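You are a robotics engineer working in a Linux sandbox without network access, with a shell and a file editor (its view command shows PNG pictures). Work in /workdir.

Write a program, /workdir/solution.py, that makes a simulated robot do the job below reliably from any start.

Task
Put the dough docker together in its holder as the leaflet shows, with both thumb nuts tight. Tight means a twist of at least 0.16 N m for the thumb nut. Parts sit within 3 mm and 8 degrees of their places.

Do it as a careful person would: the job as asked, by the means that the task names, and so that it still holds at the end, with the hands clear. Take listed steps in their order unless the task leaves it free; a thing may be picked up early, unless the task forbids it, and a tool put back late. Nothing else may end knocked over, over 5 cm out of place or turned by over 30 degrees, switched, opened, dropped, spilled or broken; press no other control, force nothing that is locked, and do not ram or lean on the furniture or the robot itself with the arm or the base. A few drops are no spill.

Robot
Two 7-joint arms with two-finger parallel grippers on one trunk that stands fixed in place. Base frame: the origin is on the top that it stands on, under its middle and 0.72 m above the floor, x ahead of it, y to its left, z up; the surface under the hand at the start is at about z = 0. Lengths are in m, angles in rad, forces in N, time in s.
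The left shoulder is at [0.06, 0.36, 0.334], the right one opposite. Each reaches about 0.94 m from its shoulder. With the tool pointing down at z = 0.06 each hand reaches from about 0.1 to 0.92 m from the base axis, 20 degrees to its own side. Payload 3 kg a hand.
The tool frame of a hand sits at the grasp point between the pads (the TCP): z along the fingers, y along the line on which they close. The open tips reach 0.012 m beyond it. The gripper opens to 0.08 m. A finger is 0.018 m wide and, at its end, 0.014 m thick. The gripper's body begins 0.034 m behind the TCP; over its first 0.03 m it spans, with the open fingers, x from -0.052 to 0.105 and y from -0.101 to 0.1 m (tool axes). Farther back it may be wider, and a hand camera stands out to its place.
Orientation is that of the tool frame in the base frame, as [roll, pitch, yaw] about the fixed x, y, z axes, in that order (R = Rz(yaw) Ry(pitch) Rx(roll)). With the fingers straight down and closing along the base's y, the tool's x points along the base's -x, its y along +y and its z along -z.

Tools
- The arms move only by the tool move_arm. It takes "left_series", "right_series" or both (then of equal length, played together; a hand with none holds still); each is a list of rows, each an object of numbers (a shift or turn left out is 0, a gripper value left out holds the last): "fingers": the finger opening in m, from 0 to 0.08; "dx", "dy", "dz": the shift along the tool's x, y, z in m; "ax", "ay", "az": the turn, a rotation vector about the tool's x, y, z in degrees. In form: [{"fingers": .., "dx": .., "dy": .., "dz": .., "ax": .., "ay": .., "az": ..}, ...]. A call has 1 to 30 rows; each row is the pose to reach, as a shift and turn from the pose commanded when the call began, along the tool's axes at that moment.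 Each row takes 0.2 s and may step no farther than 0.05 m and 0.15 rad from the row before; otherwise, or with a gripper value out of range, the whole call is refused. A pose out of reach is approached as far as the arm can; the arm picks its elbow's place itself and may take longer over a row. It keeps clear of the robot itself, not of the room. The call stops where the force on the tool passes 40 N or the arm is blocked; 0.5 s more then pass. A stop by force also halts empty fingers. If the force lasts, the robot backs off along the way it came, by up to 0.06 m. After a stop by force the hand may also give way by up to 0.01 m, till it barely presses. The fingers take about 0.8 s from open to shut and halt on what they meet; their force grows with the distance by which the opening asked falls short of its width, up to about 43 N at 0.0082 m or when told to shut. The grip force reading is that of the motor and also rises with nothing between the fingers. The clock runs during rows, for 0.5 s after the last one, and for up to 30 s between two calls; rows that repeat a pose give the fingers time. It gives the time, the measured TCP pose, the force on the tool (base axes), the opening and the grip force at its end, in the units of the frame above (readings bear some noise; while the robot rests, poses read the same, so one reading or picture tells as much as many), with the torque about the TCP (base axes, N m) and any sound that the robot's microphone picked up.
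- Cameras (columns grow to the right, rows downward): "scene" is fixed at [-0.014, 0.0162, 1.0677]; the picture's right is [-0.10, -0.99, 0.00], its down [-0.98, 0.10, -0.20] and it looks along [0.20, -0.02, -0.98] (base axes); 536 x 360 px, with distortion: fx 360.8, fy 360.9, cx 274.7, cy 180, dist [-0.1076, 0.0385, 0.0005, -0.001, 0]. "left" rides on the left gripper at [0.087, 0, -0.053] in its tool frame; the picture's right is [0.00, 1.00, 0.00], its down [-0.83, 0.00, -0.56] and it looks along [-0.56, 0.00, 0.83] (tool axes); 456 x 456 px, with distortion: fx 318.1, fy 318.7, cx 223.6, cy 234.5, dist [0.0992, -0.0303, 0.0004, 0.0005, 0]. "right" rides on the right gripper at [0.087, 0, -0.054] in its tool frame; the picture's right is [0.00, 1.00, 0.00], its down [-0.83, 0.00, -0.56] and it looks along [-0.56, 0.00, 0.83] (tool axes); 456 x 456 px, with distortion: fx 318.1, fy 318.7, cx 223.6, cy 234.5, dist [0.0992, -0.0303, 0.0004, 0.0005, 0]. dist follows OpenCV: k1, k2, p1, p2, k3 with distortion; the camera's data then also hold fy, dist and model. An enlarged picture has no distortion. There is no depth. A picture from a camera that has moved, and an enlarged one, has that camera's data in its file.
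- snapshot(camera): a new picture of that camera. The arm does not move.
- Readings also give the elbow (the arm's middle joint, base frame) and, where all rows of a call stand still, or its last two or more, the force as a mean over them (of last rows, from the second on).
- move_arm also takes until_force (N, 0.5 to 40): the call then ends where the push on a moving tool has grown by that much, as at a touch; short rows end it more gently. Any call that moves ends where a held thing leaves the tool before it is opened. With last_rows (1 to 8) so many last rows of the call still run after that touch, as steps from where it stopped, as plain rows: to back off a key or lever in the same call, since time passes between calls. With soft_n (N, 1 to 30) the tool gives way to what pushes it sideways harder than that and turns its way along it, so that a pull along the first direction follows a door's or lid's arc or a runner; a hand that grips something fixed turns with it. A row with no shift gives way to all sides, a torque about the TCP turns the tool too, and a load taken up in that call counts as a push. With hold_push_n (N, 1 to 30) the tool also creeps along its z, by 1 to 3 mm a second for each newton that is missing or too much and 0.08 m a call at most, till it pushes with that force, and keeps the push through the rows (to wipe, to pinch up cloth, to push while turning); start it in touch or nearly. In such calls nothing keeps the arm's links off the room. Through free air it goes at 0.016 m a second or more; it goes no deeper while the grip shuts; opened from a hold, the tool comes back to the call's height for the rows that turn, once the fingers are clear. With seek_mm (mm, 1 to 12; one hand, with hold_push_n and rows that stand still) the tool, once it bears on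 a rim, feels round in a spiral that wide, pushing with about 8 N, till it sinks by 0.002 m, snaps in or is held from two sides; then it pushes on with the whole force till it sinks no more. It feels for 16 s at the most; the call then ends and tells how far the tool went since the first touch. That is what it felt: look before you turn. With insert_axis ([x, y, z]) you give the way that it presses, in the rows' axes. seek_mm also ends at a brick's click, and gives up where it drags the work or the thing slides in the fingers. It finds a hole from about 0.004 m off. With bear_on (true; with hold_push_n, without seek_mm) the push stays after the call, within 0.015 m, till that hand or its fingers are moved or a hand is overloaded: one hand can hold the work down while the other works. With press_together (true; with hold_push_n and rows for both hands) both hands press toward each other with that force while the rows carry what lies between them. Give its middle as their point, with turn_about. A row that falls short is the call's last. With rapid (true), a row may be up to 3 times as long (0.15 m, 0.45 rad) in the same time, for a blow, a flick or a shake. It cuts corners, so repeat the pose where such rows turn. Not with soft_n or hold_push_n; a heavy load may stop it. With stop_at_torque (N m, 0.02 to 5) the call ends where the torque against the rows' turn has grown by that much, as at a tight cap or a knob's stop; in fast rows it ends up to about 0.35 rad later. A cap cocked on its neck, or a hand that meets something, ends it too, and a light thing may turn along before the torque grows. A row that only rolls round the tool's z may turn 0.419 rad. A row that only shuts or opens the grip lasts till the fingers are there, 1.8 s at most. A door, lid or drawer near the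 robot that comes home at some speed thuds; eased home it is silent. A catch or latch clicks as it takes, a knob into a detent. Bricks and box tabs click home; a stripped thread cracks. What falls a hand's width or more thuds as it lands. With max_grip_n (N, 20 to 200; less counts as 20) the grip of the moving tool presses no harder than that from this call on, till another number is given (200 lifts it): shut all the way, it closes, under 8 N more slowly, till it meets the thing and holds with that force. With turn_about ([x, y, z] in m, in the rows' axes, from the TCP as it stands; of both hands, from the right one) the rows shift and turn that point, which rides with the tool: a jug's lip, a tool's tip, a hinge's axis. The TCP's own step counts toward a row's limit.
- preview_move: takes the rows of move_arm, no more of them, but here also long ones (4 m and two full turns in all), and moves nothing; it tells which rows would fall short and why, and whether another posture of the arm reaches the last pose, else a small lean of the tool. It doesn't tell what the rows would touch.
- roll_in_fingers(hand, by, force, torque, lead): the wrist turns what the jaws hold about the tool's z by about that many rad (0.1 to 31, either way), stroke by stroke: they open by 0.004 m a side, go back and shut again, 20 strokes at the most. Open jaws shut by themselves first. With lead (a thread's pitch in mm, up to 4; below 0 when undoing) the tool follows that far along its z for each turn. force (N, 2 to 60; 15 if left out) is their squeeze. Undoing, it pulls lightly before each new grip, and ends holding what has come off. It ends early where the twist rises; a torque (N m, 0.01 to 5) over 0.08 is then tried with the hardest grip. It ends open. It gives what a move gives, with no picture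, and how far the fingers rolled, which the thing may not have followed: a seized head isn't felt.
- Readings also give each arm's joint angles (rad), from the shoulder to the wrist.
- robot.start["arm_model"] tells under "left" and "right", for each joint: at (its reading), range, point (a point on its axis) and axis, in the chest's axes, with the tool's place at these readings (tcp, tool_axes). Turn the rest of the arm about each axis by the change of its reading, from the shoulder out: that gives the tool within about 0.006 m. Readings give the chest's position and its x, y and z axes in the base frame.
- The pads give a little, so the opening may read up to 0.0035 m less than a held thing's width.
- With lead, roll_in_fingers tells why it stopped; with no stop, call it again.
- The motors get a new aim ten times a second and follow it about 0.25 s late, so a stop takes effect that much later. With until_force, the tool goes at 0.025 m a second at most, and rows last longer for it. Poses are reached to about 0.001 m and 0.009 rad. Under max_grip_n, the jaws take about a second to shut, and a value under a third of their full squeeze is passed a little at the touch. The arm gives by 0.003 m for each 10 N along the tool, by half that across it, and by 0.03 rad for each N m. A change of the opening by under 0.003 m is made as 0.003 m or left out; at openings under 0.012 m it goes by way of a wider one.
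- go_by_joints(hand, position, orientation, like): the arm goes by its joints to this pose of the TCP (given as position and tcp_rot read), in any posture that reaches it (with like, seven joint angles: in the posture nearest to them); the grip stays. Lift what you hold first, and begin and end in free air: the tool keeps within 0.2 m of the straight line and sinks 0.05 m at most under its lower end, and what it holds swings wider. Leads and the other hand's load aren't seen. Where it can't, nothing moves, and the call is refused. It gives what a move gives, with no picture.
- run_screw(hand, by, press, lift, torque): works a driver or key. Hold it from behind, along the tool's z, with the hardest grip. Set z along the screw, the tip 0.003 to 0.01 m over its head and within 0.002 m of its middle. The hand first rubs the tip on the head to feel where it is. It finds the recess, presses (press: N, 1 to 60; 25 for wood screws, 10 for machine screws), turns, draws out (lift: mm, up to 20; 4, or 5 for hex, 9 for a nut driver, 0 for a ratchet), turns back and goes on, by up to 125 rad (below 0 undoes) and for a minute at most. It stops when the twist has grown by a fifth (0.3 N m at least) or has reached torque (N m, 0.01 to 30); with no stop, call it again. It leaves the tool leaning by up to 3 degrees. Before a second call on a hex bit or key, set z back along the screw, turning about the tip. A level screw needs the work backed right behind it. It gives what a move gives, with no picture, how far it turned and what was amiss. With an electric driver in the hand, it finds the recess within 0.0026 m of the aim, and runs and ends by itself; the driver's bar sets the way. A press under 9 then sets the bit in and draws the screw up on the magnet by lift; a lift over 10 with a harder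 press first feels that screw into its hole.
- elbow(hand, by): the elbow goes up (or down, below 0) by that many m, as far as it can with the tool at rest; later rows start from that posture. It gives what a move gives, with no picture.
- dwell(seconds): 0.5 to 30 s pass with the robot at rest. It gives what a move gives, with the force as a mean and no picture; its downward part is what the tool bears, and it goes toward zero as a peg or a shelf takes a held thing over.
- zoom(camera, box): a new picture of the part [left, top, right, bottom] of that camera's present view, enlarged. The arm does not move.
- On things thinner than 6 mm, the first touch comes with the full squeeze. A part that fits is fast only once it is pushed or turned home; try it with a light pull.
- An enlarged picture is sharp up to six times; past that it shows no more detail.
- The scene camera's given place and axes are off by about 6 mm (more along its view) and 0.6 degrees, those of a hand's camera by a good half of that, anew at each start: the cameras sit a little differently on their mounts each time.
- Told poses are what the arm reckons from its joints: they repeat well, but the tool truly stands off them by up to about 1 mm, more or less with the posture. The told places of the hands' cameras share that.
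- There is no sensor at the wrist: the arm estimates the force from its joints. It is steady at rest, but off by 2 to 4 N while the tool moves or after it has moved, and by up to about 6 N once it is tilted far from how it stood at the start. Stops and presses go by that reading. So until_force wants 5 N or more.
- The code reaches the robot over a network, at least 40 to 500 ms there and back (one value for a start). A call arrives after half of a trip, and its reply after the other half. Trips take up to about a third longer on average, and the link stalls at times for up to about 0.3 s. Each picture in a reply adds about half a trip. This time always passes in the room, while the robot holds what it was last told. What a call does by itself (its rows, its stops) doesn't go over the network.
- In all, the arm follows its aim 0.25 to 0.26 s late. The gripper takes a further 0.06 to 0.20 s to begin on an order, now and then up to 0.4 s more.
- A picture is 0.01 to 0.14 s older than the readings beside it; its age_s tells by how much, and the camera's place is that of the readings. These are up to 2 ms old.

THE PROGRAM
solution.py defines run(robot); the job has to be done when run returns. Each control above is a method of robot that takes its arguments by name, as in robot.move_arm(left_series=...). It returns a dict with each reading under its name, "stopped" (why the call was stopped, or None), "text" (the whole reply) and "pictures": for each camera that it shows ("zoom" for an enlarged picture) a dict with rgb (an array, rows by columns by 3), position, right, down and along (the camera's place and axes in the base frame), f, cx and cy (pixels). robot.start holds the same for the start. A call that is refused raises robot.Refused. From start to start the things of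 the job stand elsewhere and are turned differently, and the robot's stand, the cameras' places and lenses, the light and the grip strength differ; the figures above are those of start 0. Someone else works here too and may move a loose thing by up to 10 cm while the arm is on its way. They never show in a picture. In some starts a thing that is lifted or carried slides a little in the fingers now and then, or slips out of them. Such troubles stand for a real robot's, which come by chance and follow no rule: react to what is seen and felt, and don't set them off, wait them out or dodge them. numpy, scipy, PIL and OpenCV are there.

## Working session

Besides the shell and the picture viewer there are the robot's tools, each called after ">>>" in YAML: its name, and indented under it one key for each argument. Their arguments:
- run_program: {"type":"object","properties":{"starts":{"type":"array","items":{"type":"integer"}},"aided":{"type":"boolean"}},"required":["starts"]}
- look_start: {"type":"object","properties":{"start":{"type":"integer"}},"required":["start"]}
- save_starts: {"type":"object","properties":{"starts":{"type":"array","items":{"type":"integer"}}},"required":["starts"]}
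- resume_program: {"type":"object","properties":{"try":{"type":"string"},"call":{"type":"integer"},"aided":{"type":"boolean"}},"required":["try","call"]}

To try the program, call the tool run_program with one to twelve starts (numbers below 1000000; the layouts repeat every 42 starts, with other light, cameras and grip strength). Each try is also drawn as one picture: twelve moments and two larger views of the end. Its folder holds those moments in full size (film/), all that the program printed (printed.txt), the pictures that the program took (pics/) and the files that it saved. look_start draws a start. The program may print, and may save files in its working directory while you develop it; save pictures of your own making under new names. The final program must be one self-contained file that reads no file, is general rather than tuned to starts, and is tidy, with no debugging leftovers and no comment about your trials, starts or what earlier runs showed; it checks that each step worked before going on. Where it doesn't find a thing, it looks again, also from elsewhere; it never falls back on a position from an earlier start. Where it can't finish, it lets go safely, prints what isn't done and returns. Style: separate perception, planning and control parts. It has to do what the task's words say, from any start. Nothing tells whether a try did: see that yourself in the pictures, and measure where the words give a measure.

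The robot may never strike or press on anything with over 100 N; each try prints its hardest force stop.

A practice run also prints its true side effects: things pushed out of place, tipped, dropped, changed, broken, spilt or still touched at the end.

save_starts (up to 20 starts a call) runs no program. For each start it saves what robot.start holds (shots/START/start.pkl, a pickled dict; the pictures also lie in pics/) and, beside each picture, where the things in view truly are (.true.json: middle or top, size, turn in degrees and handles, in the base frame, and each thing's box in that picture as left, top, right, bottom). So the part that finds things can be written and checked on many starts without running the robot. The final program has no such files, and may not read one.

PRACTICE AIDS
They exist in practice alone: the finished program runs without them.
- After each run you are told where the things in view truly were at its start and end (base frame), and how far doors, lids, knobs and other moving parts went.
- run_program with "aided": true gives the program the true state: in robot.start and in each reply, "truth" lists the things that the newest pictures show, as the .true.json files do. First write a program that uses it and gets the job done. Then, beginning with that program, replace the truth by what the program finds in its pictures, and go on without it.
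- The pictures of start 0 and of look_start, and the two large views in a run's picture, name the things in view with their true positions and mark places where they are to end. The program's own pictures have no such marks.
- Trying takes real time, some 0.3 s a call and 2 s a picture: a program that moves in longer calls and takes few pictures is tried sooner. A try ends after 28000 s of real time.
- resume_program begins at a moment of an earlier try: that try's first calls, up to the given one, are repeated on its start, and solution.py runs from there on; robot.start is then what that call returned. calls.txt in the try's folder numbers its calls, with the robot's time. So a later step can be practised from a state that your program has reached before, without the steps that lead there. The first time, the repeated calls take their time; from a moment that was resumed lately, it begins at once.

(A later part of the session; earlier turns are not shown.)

>>> run_program:
  starts: [34,21,16,7,10,12,15,18,22]
  aided: true

```text
start 34: the program ran to its end; ended at 1085 s after 775 calls; force stops 0; side effects: none; picture: runs/025_start34/film.png
truly, at the start (base frame, m): brass collar middle [0.274, -0.223, 0.005], turned -66.0 degrees; pin wheel middle [0.444, 0.073, 0.005], turned -4.0 degrees; red spacer middle [0.152, -0.287, 0.005], turned -3.0 degrees; pin wheel middle [0.28, 0.22, 0.005], turned 7.0 degrees; red spacer middle [0.302, -0.29, 0.005], turned 26.0 degrees; pin wheel middle [0.352, 0.095, 0.005], turned 133.0 degrees; red spacer middle [0.363, -0.106, 0.005], turned 26.0 degrees; pin wheel middle [0.237, 0.061, 0.005], turned 107.0 degrees; red spacer middle [0.262, 0.127, 0.005], turned -3.0 degrees; pin wheel middle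 [0.292, -0.14, 0.005], turned 24.0 degrees; red spacer middle [0.372, -0.228, 0.005], turned -62.0 degrees; pin wheel middle [0.472, 0.164, 0.005], turned 113.0 degrees; brass collar middle [0.147, 0.128, 0.005], turned 108.0 degrees; side plate middle [0.417, -0.332, 0.005], turned 165.0 degrees; thumb nut middle [0.451, -0.207, 0.008], turned -87.0 degrees; thumb nut middle [0.216, -0.173, 0.008], turned -108.0 degrees
truly, at the end (base frame, m): pin wheel middle [0.279, -0.029, 0.089], turned 72.0 degrees; red spacer middle [0.279, -0.029, 0.117], turned -58.0 degrees; pin wheel middle [0.279, -0.029, 0.108], turned -90.0 degrees; red spacer middle [0.279, -0.029, 0.098], turned 22.0 degrees; pin wheel middle [0.279, -0.029, 0.07], turned -151.0 degrees; pin wheel middle [0.28, -0.03, 0.032], turned 0.0 degrees; red spacer middle [0.28, -0.029, 0.061], turned -6.0 degrees; pin wheel middle [0.279, -0.029, 0.051], turned 75.0 degrees; red spacer middle [0.279, -0.029, 0.079], turned -63.0 degrees; pin wheel middle [0.279, -0.029, 0.126], turned 105.0 degrees; brass collar middle [0.279, -0.029, 0.135], turned 112.0 degrees; side plate middle [0.305, -0.029, 0.148], turned -91.0 degrees; thumb nut middle [0.28, -0.029, 0.161], turned -112.0 degrees; thumb nut middle [0.332, -0.03, 0.161], turned -132.0 degrees; docker frame middle [0.373, -0.03, 0.086], turned -90.0 degrees; chilli jar middle [0.255, 0.32, 0.043], turned -92.0 degrees
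the spacer slipped out of the left hand
nut tight with 0.24 N m
nut tight with 0.28 N m

start 21: the program ran to its end; ended at 858 s after 480 calls; force stops 0; side effects: none; picture: runs/025_start21/film.png
truly, at the start (base frame, m): brass collar middle [0.374, 0.114, 0.005], turned -132.0 degrees; pin wheel middle [0.302, 0.147, 0.005], turned -88.0 degrees; red spacer middle [0.28, -0.051, 0.005], turned 94.0 degrees; pin wheel middle [0.191, 0.089, 0.005], turned -106.0 degrees; red spacer middle [0.268, -0.239, 0.005], turned 61.0 degrees; pin wheel middle [0.011, 0.195, 0.005], turned -55.0 degrees; red spacer middle [0.245, -0.124, 0.005], turned -78.0 degrees; red spacer middle [0.368, -0.174, 0.005], turned -141.0 degrees; pin wheel middle [0.493, 0.095, 0.005], turned 154.0 degrees; brass collar middle [0.264, -0.17, 0.005], turned 30.0 degrees; side plate middle [0.064, -0.211, 0.005], turned 179.0 degrees; thumb nut middle [0.177, -0.049, 0.008], turned -156.0 degrees; docker leaflet middle [0.526, -0.274, 0.12], turned -86.0 degrees; oil cruet middle [0.375, 0.37, 0.063], turned -85.0 degrees; vinegar cruet middle [0.375, 0.455, 0.063], turned -94.0 degrees
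truly, at the end (base frame, m): brass collar middle [0.276, -0.009, 0.026], turned -175.0 degrees; pin wheel middle [0.23, 0.02, 0.051], turned -134.0 degrees; red spacer middle [0.23, 0.02, 0.117], turned -11.0 degrees; pin wheel middle [0.229, 0.019, 0.032], turned 149.0 degrees; pin wheel middle [0.044, 0.212, 0.005], turned -54.0 degrees; pin wheel middle [0.23, 0.019, 0.108], turned -30.0 degrees; pin wheel middle [0.23, 0.02, 0.07], turned 150.0 degrees; pin wheel middle [0.23, 0.02, 0.089], turned 134.0 degrees; side plate middle [0.064, -0.211, 0.005], turned 179.0 degrees; thumb nut middle [0.177, -0.049, 0.008], turned -156.0 degrees; garlic jar middle [0.29, 0.37, 0.043], turned -88.0 degrees; oil cruet middle [0.375, 0.37, 0.063], turned -85.0 degrees; chilli jar middle [0.205, 0.37, 0.043], turned -92.0 degrees; oregano jar middle [0.29, 0.455, 0.043], turned -96.0 degrees; vinegar cruet middle [0.375, 0.455, 0.063], turned -94.0 degrees; parmesan jar middle [0.205, 0.455, 0.043], turned -84.0 degrees
the collar slipped out of the left hand
Not done, because no wheel could be picked up. Still to do: wheel, collar, plate, nut, nut.

start 16: the program ran to its end; ended at 695 s after 381 calls; force stops 0; side effects: none; picture: runs/025_start16/film.png
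truly, at the start (base frame, m): brass collar middle [0.339, -0.224, 0.005], turned 5.0 degrees; pin wheel middle [0.084, -0.06, 0.005], turned -95.0 degrees; red spacer middle [0.161, 0.002, 0.005], turned -168.0 degrees; pin wheel middle [0.085, 0.17, 0.005], turned 38.0 degrees; red spacer middle [0.191, -0.331, 0.005], turned -10.0 degrees; pin wheel middle [0.172, 0.065, 0.005], turned 103.0 degrees; red spacer middle [0.268, -0.266, 0.005], turned 16.0 degrees; pin wheel middle [0.207, 0.156, 0.005], turned -152.0 degrees; red spacer middle [0.456, -0.011, 0.005], turned 170.0 degrees; pin wheel middle [0.278, 0.04, 0.005], turned 169.0 degrees; red spacer middle [0.168, -0.165, 0.005], turned -98.0 degrees; pin wheel middle [0.578, 0.05, 0.005], turned 121.0 degrees; brass collar middle [0.312, -0.141, 0.005], turned 27.0 degrees; side plate middle [0.4, -0.306, 0.005], turned -176.0 degrees; thumb nut middle [0.077, -0.181, 0.008], turned -28.0 degrees; thumb nut middle [0.271, -0.2, 0.008], turned 133.0 degrees
truly, at the end (base frame, m): pin wheel middle [0.23, -0.08, 0.051], turned -105.0 degrees; pin wheel middle [0.085, 0.17, 0.005], turned 38.0 degrees; pin wheel middle [0.23, -0.079, 0.07], turned 120.0 degrees; red spacer middle [0.23, -0.079, 0.08], turned 29.0 degrees; pin wheel middle [0.229, 0.099, 0.005], turned 135.0 degrees; red spacer middle [0.456, -0.011, 0.005], turned 170.0 degrees; pin wheel middle [0.23, -0.079, 0.033], turned -152.0 degrees; pin wheel middle [0.578, 0.05, 0.005], turned 121.0 degrees; brass collar middle [0.41, 0.099, 0.005], turned 172.0 degrees; thumb nut middle [0.077, -0.181, 0.008], turned -28.0 degrees; docker frame middle [0.323, -0.08, 0.086], turned -90.0 degrees; chilli jar middle [0.205, 0.27, 0.043],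 turned -92.0 degrees; garlic jar middle [0.29, 0.27, 0.043], turned -88.0 degrees; oil cruet middle [0.375, 0.27, 0.063], turned -85.0 degrees; parmesan jar middle [0.205, 0.355, 0.043], turned -84.0 degrees; oregano jar middle [0.29, 0.355, 0.043], turned -96.0 degrees
Not done, because the wheel could not be put in its place. Still to do: wheel, spacer, wheel, spacer, wheel, collar, plate, nut, nut.

start 7: the program ran to its end; ended at 1307 s after 775 calls; force stops 0; side effects: none; picture: runs/025_start7/film.png
truly, at the start (base frame, m): brass collar middle [0.178, 0.05, 0.005], turned -130.0 degrees; pin wheel middle [0.261, 0.086, 0.005], turned -13.0 degrees; red spacer middle [0.062, -0.181, 0.005], turned -98.0 degrees; pin wheel middle [0.125, 0.132, 0.005], turned 119.0 degrees; red spacer middle [0.064, -0.086, 0.005], turned 62.0 degrees; pin wheel middle [0.222, -0.152, 0.005], turned 81.0 degrees; red spacer middle [0.421, -0.114, 0.005], turned 24.0 degrees; pin wheel middle [0.409, 0.169, 0.005], turned 40.0 degrees; red spacer middle [0.408, -0.327, 0.005], turned -56.0 degrees; pin wheel middle [0.367, 0.068, 0.005], turned -118.0 degrees; red spacer middle [0.268, -0.263, 0.005], turned -25.0 degrees; pin wheel middle [0.572, 0.234, 0.005], turned -52.0 degrees; brass collar middle [0.515, 0.016, 0.005], turned -8.0 degrees; side plate middle [0.35, -0.157, 0.005], turned -87.0 degrees; thumb nut middle [0.317, -0.224, 0.008], turned -27.0 degrees; thumb nut middle [0.074, -0.133, 0.008], turned 20.0 degrees
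truly, at the end (base frame, m): pin wheel middle [0.281, -0.03, 0.032], turned -90.0 degrees; pin wheel middle [0.281, -0.03, 0.108], turned -60.0 degrees; pin wheel middle [0.28, -0.03, 0.07], turned 91.0 degrees; pin wheel middle [0.281, -0.03, 0.089], turned 14.0 degrees; pin wheel middle [0.281, -0.031, 0.051], turned -15.0 degrees; pin wheel middle [0.281, -0.03, 0.126], turned -46.0 degrees; brass collar middle [0.281, -0.03, 0.135], turned -9.0 degrees; side plate middle [0.307, -0.031, 0.148], turned -90.0 degrees; thumb nut middle [0.333, -0.03, 0.161], turned -51.0 degrees; thumb nut middle [0.281, -0.03, 0.161], turned 27.0 degrees; docker frame middle [0.374, -0.03, 0.086], turned -90.0 degrees; docker leaflet middle [0.599, -0.266, 0.12], turned -89.0 degrees; oil cruet middle [0.425, 0.32, 0.063], turned -85.0 degrees
the wheel slipped out of the left hand
the wheel slipped out of the right hand
nut tight with 0.25 N m
nut tight with 0.24 N m

start 10: the program ran to its end; ended at 1597 s after 811 calls; force stops 0; side effects: none; picture: runs/025_start10/film.png
truly, at the start (base frame, m): brass collar middle [0.115, -0.02, 0.005], turned 43.0 degrees; pin wheel middle [0.62, 0.005, 0.005], turned -164.0 degrees; red spacer middle [0.305, -0.09, 0.005], turned 28.0 degrees; pin wheel middle [0.148, 0.236, 0.005], turned 68.0 degrees; red spacer middle [0.152, 0.062, 0.005], turned 61.0 degrees; pin wheel middle [0.29, 0.075, 0.005], turned -118.0 degrees; red spacer middle [0.124, -0.102, 0.005], turned -121.0 degrees; pin wheel middle [0.398, 0.212, 0.005], turned 134.0 degrees; red spacer middle [0.199, -0.291, 0.005], turned -86.0 degrees; pin wheel middle [0.43, 0.086, 0.005], turned 160.0 degrees; red spacer middle [0.311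, -0.163, 0.005], turned 89.0 degrees; pin wheel middle [0.199, -0.123, 0.005], turned -27.0 degrees; brass collar middle [0.275, 0.153, 0.005], turned -143.0 degrees; side plate middle [0.371, -0.133, 0.005], turned 20.0 degrees; thumb nut middle [0.066, -0.124, 0.008], turned -145.0 degrees; thumb nut middle [0.307, -0.264, 0.008], turned 44.0 degrees
truly, at the end (base frame, m): brass collar middle [0.28, -0.029, 0.135], turned -38.0 degrees; pin wheel middle [0.279, -0.029, 0.126], turned -166.0 degrees; pin wheel middle [0.28, -0.029, 0.108], turned -61.0 degrees; pin wheel middle [0.279, -0.03, 0.032], turned 149.0 degrees; pin wheel middle [0.279, -0.029, 0.089], turned 44.0 degrees; pin wheel middle [0.279, -0.029, 0.07], turned -149.0 degrees; pin wheel middle [0.279, -0.029, 0.051], turned -47.0 degrees; side plate middle [0.306, -0.029, 0.148], turned -91.0 degrees; thumb nut middle [0.279, -0.029, 0.161], turned -161.0 degrees; thumb nut middle [0.331, -0.03, 0.161], turned 15.0 degrees; oil cruet middle [0.425, 0.32, 0.063], turned -85.0 degrees
the wheel slipped out of the right hand
the wheel slipped out of the left hand
the spacer slipped out of the left hand
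nut tight with 0.32 N m
nut tight with 0.30 N m

start 12: the program ran to its end; ended at 1119 s after 699 calls; force stops 0; side effects: none; picture: runs/025_start12/film.png
truly, at the start (base frame, m): brass collar middle [0.385, -0.05, 0.005], turned -101.0 degrees; pin wheel middle [0.146, 0.136, 0.005], turned 75.0 degrees; red spacer middle [0.291, -0.109, 0.005], turned 7.0 degrees; pin wheel middle [0.335, 0.276, 0.005], turned -95.0 degrees; red spacer middle [0.315, -0.198, 0.005], turned 12.0 degrees; pin wheel middle [0.445, 0.211, 0.005], turned 141.0 degrees; red spacer middle [0.155, -0.245, 0.005], turned -169.0 degrees; pin wheel middle [0.205, 0.224, 0.005], turned -109.0 degrees; red spacer middle [0.293, 0.191, 0.005], turned 4.0 degrees; pin wheel middle [0.235, 0.315, 0.005], turned -88.0 degrees; red spacer middle [0.536, 0.047, 0.005], turned -12.0 degrees; pin wheel middle [0.56, 0.342, 0.005], turned 62.0 degrees; brass collar middle [0.239, -0.013, 0.005], turned 118.0 degrees; side plate middle [0.43, -0.106, 0.005], turned -101.0 degrees; thumb nut middle [0.294, -0.041, 0.008], turned -179.0 degrees; thumb nut middle [0.292, -0.152, 0.008], turned 0.0 degrees
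truly, at the end (base frame, m): brass collar middle [0.28, 0.07, 0.135], turned -157.0 degrees; pin wheel middle [0.28, 0.07, 0.089], turned 77.0 degrees; pin wheel middle [0.28, 0.069, 0.051], turned -135.0 degrees; red spacer middle [0.28, 0.069, 0.098], turned 12.0 degrees; pin wheel middle [0.28, 0.069, 0.07], turned 91.0 degrees; red spacer middle [0.28, 0.069, 0.117], turned 85.0 degrees; pin wheel middle [0.28, 0.07, 0.032], turned 149.0 degrees; pin wheel middle [0.28, 0.069, 0.108], turned -120.0 degrees; red spacer middle [0.28, 0.07, 0.079], turned 19.0 degrees; pin wheel middle [0.28, 0.069, 0.126], turned 45.0 degrees; side plate middle [0.305, 0.071, 0.148], turned -90.0 degrees; thumb nut middle [0.332, 0.07, 0.161], turned 99.0 degrees; thumb nut middle [0.28, 0.07, 0.161], turned -25.0 degrees; docker frame middle [0.373, 0.07, 0.086], turned -90.0 degrees; chilli jar middle [0.255, 0.42, 0.043], turned -92.0 degrees; garlic jar middle [0.34, 0.42, 0.043], turned -88.0 degrees
nut tight with 0.25 N m
nut tight with 0.26 N m

start 15: the program ran to its end; ended at 1453 s after 768 calls; force stops 0; side effects: none; picture: runs/025_start15/film.png
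truly, at the start (base frame, m): pin wheel middle [0.298, -0.036, 0.005], turned -102.0 degrees; red spacer middle [0.316, -0.301, 0.005], turned -41.0 degrees; red spacer middle [0.353, -0.468, 0.005], turned -45.0 degrees; pin wheel middle [0.173, -0.263, 0.005], turned 148.0 degrees; red spacer middle [0.399, -0.416, 0.005], turned 142.0 degrees; pin wheel middle [0.272, 0.07, 0.005], turned 118.0 degrees; red spacer middle [0.393, -0.071, 0.005], turned 82.0 degrees; pin wheel middle [0.491, -0.048, 0.005], turned -62.0 degrees; red spacer middle [0.433, -0.223, 0.005], turned 90.0 degrees; pin wheel middle [0.449, 0.079, 0.005], turned -179.0 degrees; brass collar middle [0.411, -0.354, 0.005], turned 22.0 degrees; side plate middle [0.367, -0.251, 0.005], turned 87.0 degrees; thumb nut middle [0.27, -0.245, 0.008], turned -51.0 degrees; thumb nut middle [0.35, -0.352, 0.008], turned -161.0 degrees; docker frame middle [0.374, -0.13, 0.086], turned -90.0 degrees; docker leaflet middle [0.599, -0.338, 0.12], turned -90.0 degrees
truly, at the end (base frame, m): brass collar middle [0.28, -0.129, 0.135], turned -56.0 degrees; pin wheel middle [0.28, -0.13, 0.032], turned -59.0 degrees; pin wheel middle [0.279, -0.13, 0.089], turned 105.0 degrees; pin wheel middle [0.28, -0.129, 0.051], turned 104.0 degrees; pin wheel middle [0.28, -0.129, 0.07], turned 58.0 degrees; red spacer middle [0.28, -0.13, 0.042], turned 51.0 degrees; pin wheel middle [0.28, -0.13, 0.108], turned 60.0 degrees; red spacer middle [0.28, -0.129, 0.079], turned -149.0 degrees; pin wheel middle [0.28, -0.13, 0.126], turned -135.0 degrees; brass collar middle [0.28, -0.13, 0.024], turned -14.0 degrees; side plate middle [0.305, -0.13, 0.148], turned 90.0 degrees; thumb nut middle [0.332, -0.13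, 0.161], turned -21.0 degrees; thumb nut middle [0.28, -0.13, 0.161], turned 171.0 degrees; docker frame middle [0.373, -0.13, 0.086], turned -90.0 degrees; docker leaflet middle [0.599, -0.338, 0.12], turned -90.0 degrees; chilli jar middle [0.255, 0.22, 0.043], turned -92.0 degrees
nut tight with 0.23 N m
nut tight with 0.26 N m

start 18: the program ran to its end; ended at 1069 s after 677 calls; force stops 0; side effects: none; picture: runs/025_start18/film.png
truly, at the start (base frame, m): brass collar middle [0.321, -0.028, 0.005], turned 140.0 degrees; pin wheel middle [0.294, 0.182, 0.005], turned 134.0 degrees; red spacer middle [0.443, -0.094, 0.005], turned -22.0 degrees; pin wheel middle [0.253, 0.299, 0.005], turned 168.0 degrees; red spacer middle [0.335, 0.255, 0.005], turned 154.0 degrees; pin wheel middle [0.088, 0.111, 0.005], turned 95.0 degrees; red spacer middle [0.096, -0.014, 0.005], turned -83.0 degrees; pin wheel middle [0.42, 0.284, 0.005], turned 157.0 degrees; red spacer middle [0.255, -0.02, 0.005], turned -34.0 degrees; pin wheel middle [0.524, 0.237, 0.005], turned -95.0 degrees; red spacer middle [0.467, -0.21, 0.005], turned -42.0 degrees; pin wheel middle [0.185, 0.145, 0.005], turned -35.0 degrees; brass collar middle [0.447, 0.174, 0.005], turned 113.0 degrees; side plate middle [0.234, -0.256, 0.005], turned 44.0 degrees; thumb nut middle [0.243, -0.148, 0.008], turned -151.0 degrees; thumb nut middle [0.404, -0.167, 0.008], turned -159.0 degrees
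truly, at the end (base frame, m): pin wheel middle [0.28, 0.07, 0.051], turned 77.0 degrees; pin wheel middle [0.279, 0.071, 0.089], turned 45.0 degrees; red spacer middle [0.279, 0.07, 0.061], turned 156.0 degrees; pin wheel middle [0.279, 0.07, 0.07], turned 89.0 degrees; pin wheel middle [0.279, 0.071, 0.108], turned 180.0 degrees; pin wheel middle [0.279, 0.071, 0.126], turned -106.0 degrees; pin wheel middle [0.279, 0.071, 0.032], turned 0.0 degrees; brass collar middle [0.279, 0.071, 0.135], turned -172.0 degrees; side plate middle [0.305, 0.07, 0.148], turned -90.0 degrees; thumb nut middle [0.331, 0.07, 0.161], turned -179.0 degrees; thumb nut middle [0.279, 0.071, 0.161], turned 168.0 degrees; docker frame middle [0.373, 0.07, 0.086], turned -90.0 degrees; chilli jar middle [0.255, 0.42, 0.043], turned -92.0 degrees; garlic jar middle [0.34, 0.42, 0.043], turned -88.0 degrees; oil cruet middle [0.425, 0.42, 0.063], turned -85.0 degrees; docker leaflet middle [0.625, -0.129, 0.12], turned -89.0 degrees
the plate slipped out of the left hand
nut tight with 0.26 N m
nut tight with 0.29 N m

start 22: the program ran to its end; ended at 1340 s after 876 calls; force stops 0; side effects: none; picture: runs/025_start22/film.png
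truly, at the start (base frame, m): brass collar middle [0.385, -0.151, 0.005], turned 10.0 degrees; pin wheel middle [0.25, -0.2, 0.005], turned -156.0 degrees; red spacer middle [0.142, 0.141, 0.005], turned -50.0 degrees; pin wheel middle [0.175, 0.236, 0.005], turned -179.0 degrees; red spacer middle [0.251, -0.27, 0.005], turned 122.0 degrees; pin wheel middle [0.272, 0.086, 0.005], turned 142.0 degrees; red spacer middle [0.185, -0.274, 0.005], turned -150.0 degrees; pin wheel middle [0.556, 0.229, 0.005], turned -148.0 degrees; red spacer middle [0.333, -0.218, 0.005], turned -177.0 degrees; pin wheel middle [0.427, 0.139, 0.005], turned -174.0 degrees; red spacer middle [0.391, -0.296, 0.005], turned 78.0 degrees; pin wheel middle [0.537, 0.116, 0.005], turned 93.0 degrees; brass collar middle [0.252, -0.109, 0.005], turned -59.0 degrees; side plate middle [0.415, -0.202, 0.005], turned -85.0 degrees; thumb nut middle [0.449, -0.101, 0.008], turned 73.0 degrees; thumb nut middle [0.122, -0.038, 0.008], turned -90.0 degrees
truly, at the end (base frame, m): brass collar middle [0.28, -0.03, 0.135], turned -57.0 degrees; pin wheel middle [0.28, -0.03, 0.051], turned -165.0 degrees; pin wheel middle [0.281, -0.029, 0.089], turned 74.0 degrees; pin wheel middle [0.28, -0.03, 0.032], turned -150.0 degrees; pin wheel middle [0.28, -0.03, 0.126], turned -136.0 degrees; pin wheel middle [0.281, -0.03, 0.07], turned -180.0 degrees; pin wheel middle [0.28, -0.03, 0.108], turned 119.0 degrees; side plate middle [0.307, -0.029, 0.148], turned -91.0 degrees; thumb nut middle [0.28, -0.03, 0.161], turned -164.0 degrees; thumb nut middle [0.332, -0.03, 0.161], turned -130.0 degrees; docker frame middle [0.374, -0.03, 0.086], turned -90.0 degrees; docker leaflet middle [0.613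, -0.223, 0.12], turned -89.0 degrees; oil cruet middle [0.425, 0.32, 0.063], turned -85.0 degrees
nut tight with 0.23 N m
nut tight with 0.24 N m
```

```bash
cd /workdir; grep -n "best_way\|put_on\|slide\|search\|put_down\|<< calib" runs/025_start16/dev.log | grep -v ">> best\|<< search\|<< slide\|<< put_down" | cut -c1-180 | tail -32; echo; grep -n "best_way\|put_on\|slide\|search\|put_down" runs/025_start21/dev.log | grep -v ">> best\|<< search\|<< slide\|<< put_down" | cut -c1-200 | tail -32
```

```text
222: 284.4 << best_way wheel [117.5, -37.0, 9.0] y-2.1 l0.0 -> right [120.6, -42.0, 15.3] h12.9 t14.0 o80 w57 cost 1.71 None
251: 316.6 << put_on 
257: 316.6 >> put_on ['spacer', 0, 0.0]
259: 316.6 << best_way spacer [161.2, 1.8, 10.0] y-0.0 l0.0 -> left [161.2, 1.8, 13.5] h-45.0 t0.0 o34 w22 cost 1.13 None
288: 356.3 << put_on 
294: 356.3 >> put_on ['wheel', 0, 0.0]
296: 356.3 << best_way wheel [173.7, 66.2, 9.0] y12.0 l0.0 -> left [175.3, 65.1, 15.3] h-33.0 t14.0 o69 w57 cost 0.94 None
323: 383.7 << put_on 
329: 383.7 >> put_on ['spacer', 0, 0.0]
331: 383.7 << best_way spacer [263.5, -264.9, 10.0] y0.0 l0.0 -> left [263.5, -264.9, 13.5] h-15.0 t0.0 o34 w22 cost 0.27 None
361: 414.4 << put_on 
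367: 414.4 >> put_on ['wheel', 0, 0.2617993877991494]
369: 414.4 << best_way wheel [208.2, 156.8, 9.0] y-2.9 l0.0 -> right [208.2, 156.8, 13.5] h72.1 t0.0 o69 w57 cost 0.13 None
377: 438.1 >> put_down []
386: 454.4 << best_way wheel [290.9, 100.4, 9.0] y-75.4 l0.0 -> right [290.9, 100.4, 13.5] h-0.4 t0.0 o69 w57 cost 0.00 None
393: 465.8 >> put_down []
402: 480.9 << best_way wheel [229.1, 100.1, 9.0] y15.0 l0.0 -> right [229.1, 100.1, 13.5] h0.0 t0.0 o69 w57 cost 0.00 None
409: 491.9 >> put_down []
418: 507.3 << best_way wheel [230.6, 99.5, 9.0] y15.3 l0.0 -> right [230.6, 99.5, 13.5] h0.3 t0.0 o69 w57 cost 0.01 None
425: 518.8 >> put_down []
434: 534.2 << best_way wheel [231.0, 99.9, 9.0] y15.1 l0.0 -> right [231.0, 99.9, 13.5] h0.1 t0.0 o69 w57 cost 0.00 None
441: 545.4 >> put_down []
450: 560.5 << best_way wheel [209.6, 99.4, 9.0] y14.6 l0.0 -> right [209.6, 99.4, 13.5] h-0.4 t0.0 o69 w57 cost 0.00 None
457: 572.3 >> put_down []
466: 587.4 << best_way wheel [210.3, 100.2, 9.0] y15.1 l0.0 -> right [210.3, 100.2, 13.5] h0.1 t0.0 o69 w57 cost 0.00 None
473: 598.9 >> put_down []
482: 614.1 << best_way wheel [209.7, 100.2, 9.0] y14.6 l0.0 -> right [209.7, 100.2, 13.5] h-0.4 t0.0 o69 w57 cost 0.00 None
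489: 625.4 >> put_down []
498: 640.5 << best_way wheel [229.5, 99.8, 9.0] y15.0 l0.0 -> right [229.5, 99.8, 13.5] h0.0 t0.0 o69 w57 cost 0.00 None
505: 652.0 >> put_down []
514: 666.9 << best_way wheel [230.3, 99.5, 9.0] y15.3 l0.0 -> right [230.3, 99.5, 13.5] h0.3 t0.0 o69 w57 cost 0.01 None
521: 678.7 >> put_down []

586: 694.0 << best_way wheel [12.4, 194.9, 9.0] y5.4 l0.0 -> left [-54.9, 204.8, 17.0] h-144.6 t40.0 o80 w80 cost 0.78 [0.0163014  0.01158724 0.        ]
589: 703.0 >> slide []
600: 716.7 << best_way wheel [22.5, 202.3, 9.0] y5.6 l0.0 -> left [14.0, 208.1, 16.2] h-159.4 t48.0 o80 w57 cost 6.64 [ 0.00193778 -0.0199059   0.        ]
602: 722.0 >> slide []
610: 731.4 << best_way wheel [22.2, 202.3, 9.0] y5.4 l0.0 -> None None
612: 731.4 << best_way wheel [22.2, 202.3, 9.0] y5.4 l0.0 -> None None
614: 731.4 << best_way wheel [22.2, 202.3, 9.0] y5.4 l0.0 -> left [17.0, 200.3, 16.4] h-159.6 t44.0 o69 w57 cost 3.80 [ 0.00189358 -0.01991016  0.        ]
616: 742.7 >> slide []
624: 752.5 << best_way wheel [22.0, 202.4, 9.0] y5.6 l0.0 -> None None
625: 752.5 >> search ['wheel']
632: 763.1 << best_way wheel [19.4, 201.2, 9.0] y5.7 l0.0 -> left [-47.9, 210.7, 17.0] h-144.3 t40.0 o80 w80 cost 0.93 [0.01624327 0.0116686  0.        ]
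634: 772.5 >> slide []
645: 786.4 << best_way wheel [32.1, 210.4, 9.0] y5.2 l0.0 -> None None
647: 786.4 << best_way wheel [32.1, 210.4, 9.0] y5.2 l0.0 -> None None
649: 786.4 << best_way wheel [32.1, 210.4, 9.0] y5.2 l0.0 -> None None
651: 786.4 << best_way wheel [32.1, 210.4, 9.0] y5.2 l0.0 -> None None
653: 786.4 << best_way wheel [32.1, 210.4, 9.0] y5.2 l0.0 -> None None
655: 786.4 << best_way wheel [32.1, 210.4, 9.0] y5.2 l0.0 -> None None
656: 786.4 >> search ['wheel']
663: 810.9 << best_way wheel [29.0, 209.8, 9.0] y5.4 l0.0 -> left [-15.5, 158.4, 17.0] h-174.6 t40.0 o80 w80 cost 1.81 [0.01991132 0.00188132 0.        ]
665: 819.7 >> slide []
676: 833.0 << best_way wheel [45.2, 212.1, 9.0] y6.1 l0.0 -> None None
678: 833.0 << best_way wheel [45.2, 212.1, 9.0] y6.1 l0.0 -> None None
680: 833.0 << best_way wheel [45.2, 212.1, 9.0] y6.1 l0.0 -> None None
682: 833.0 << best_way wheel [45.2, 212.1, 9.0] y6.1 l0.0 -> None None
684: 833.0 << best_way wheel [45.2, 212.1, 9.0] y6.1 l0.0 -> None None
686: 833.0 << best_way wheel [45.2, 212.1, 9.0] y6.1 l0.0 -> None None
687: 833.0 >> search ['wheel']
694: 857.4 << best_way wheel [42.1, 211.3, 9.0] y6.2 l0.0 -> None None
696: 857.4 << best_way wheel [42.1, 211.3, 9.0] y6.2 l0.0 -> None None
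698: 857.4 << best_way wheel [42.1, 211.3, 9.0] y6.2 l0.0 -> None None
700: 857.4 << best_way wheel [42.1, 211.3, 9.0] y6.2 l0.0 -> None None
```

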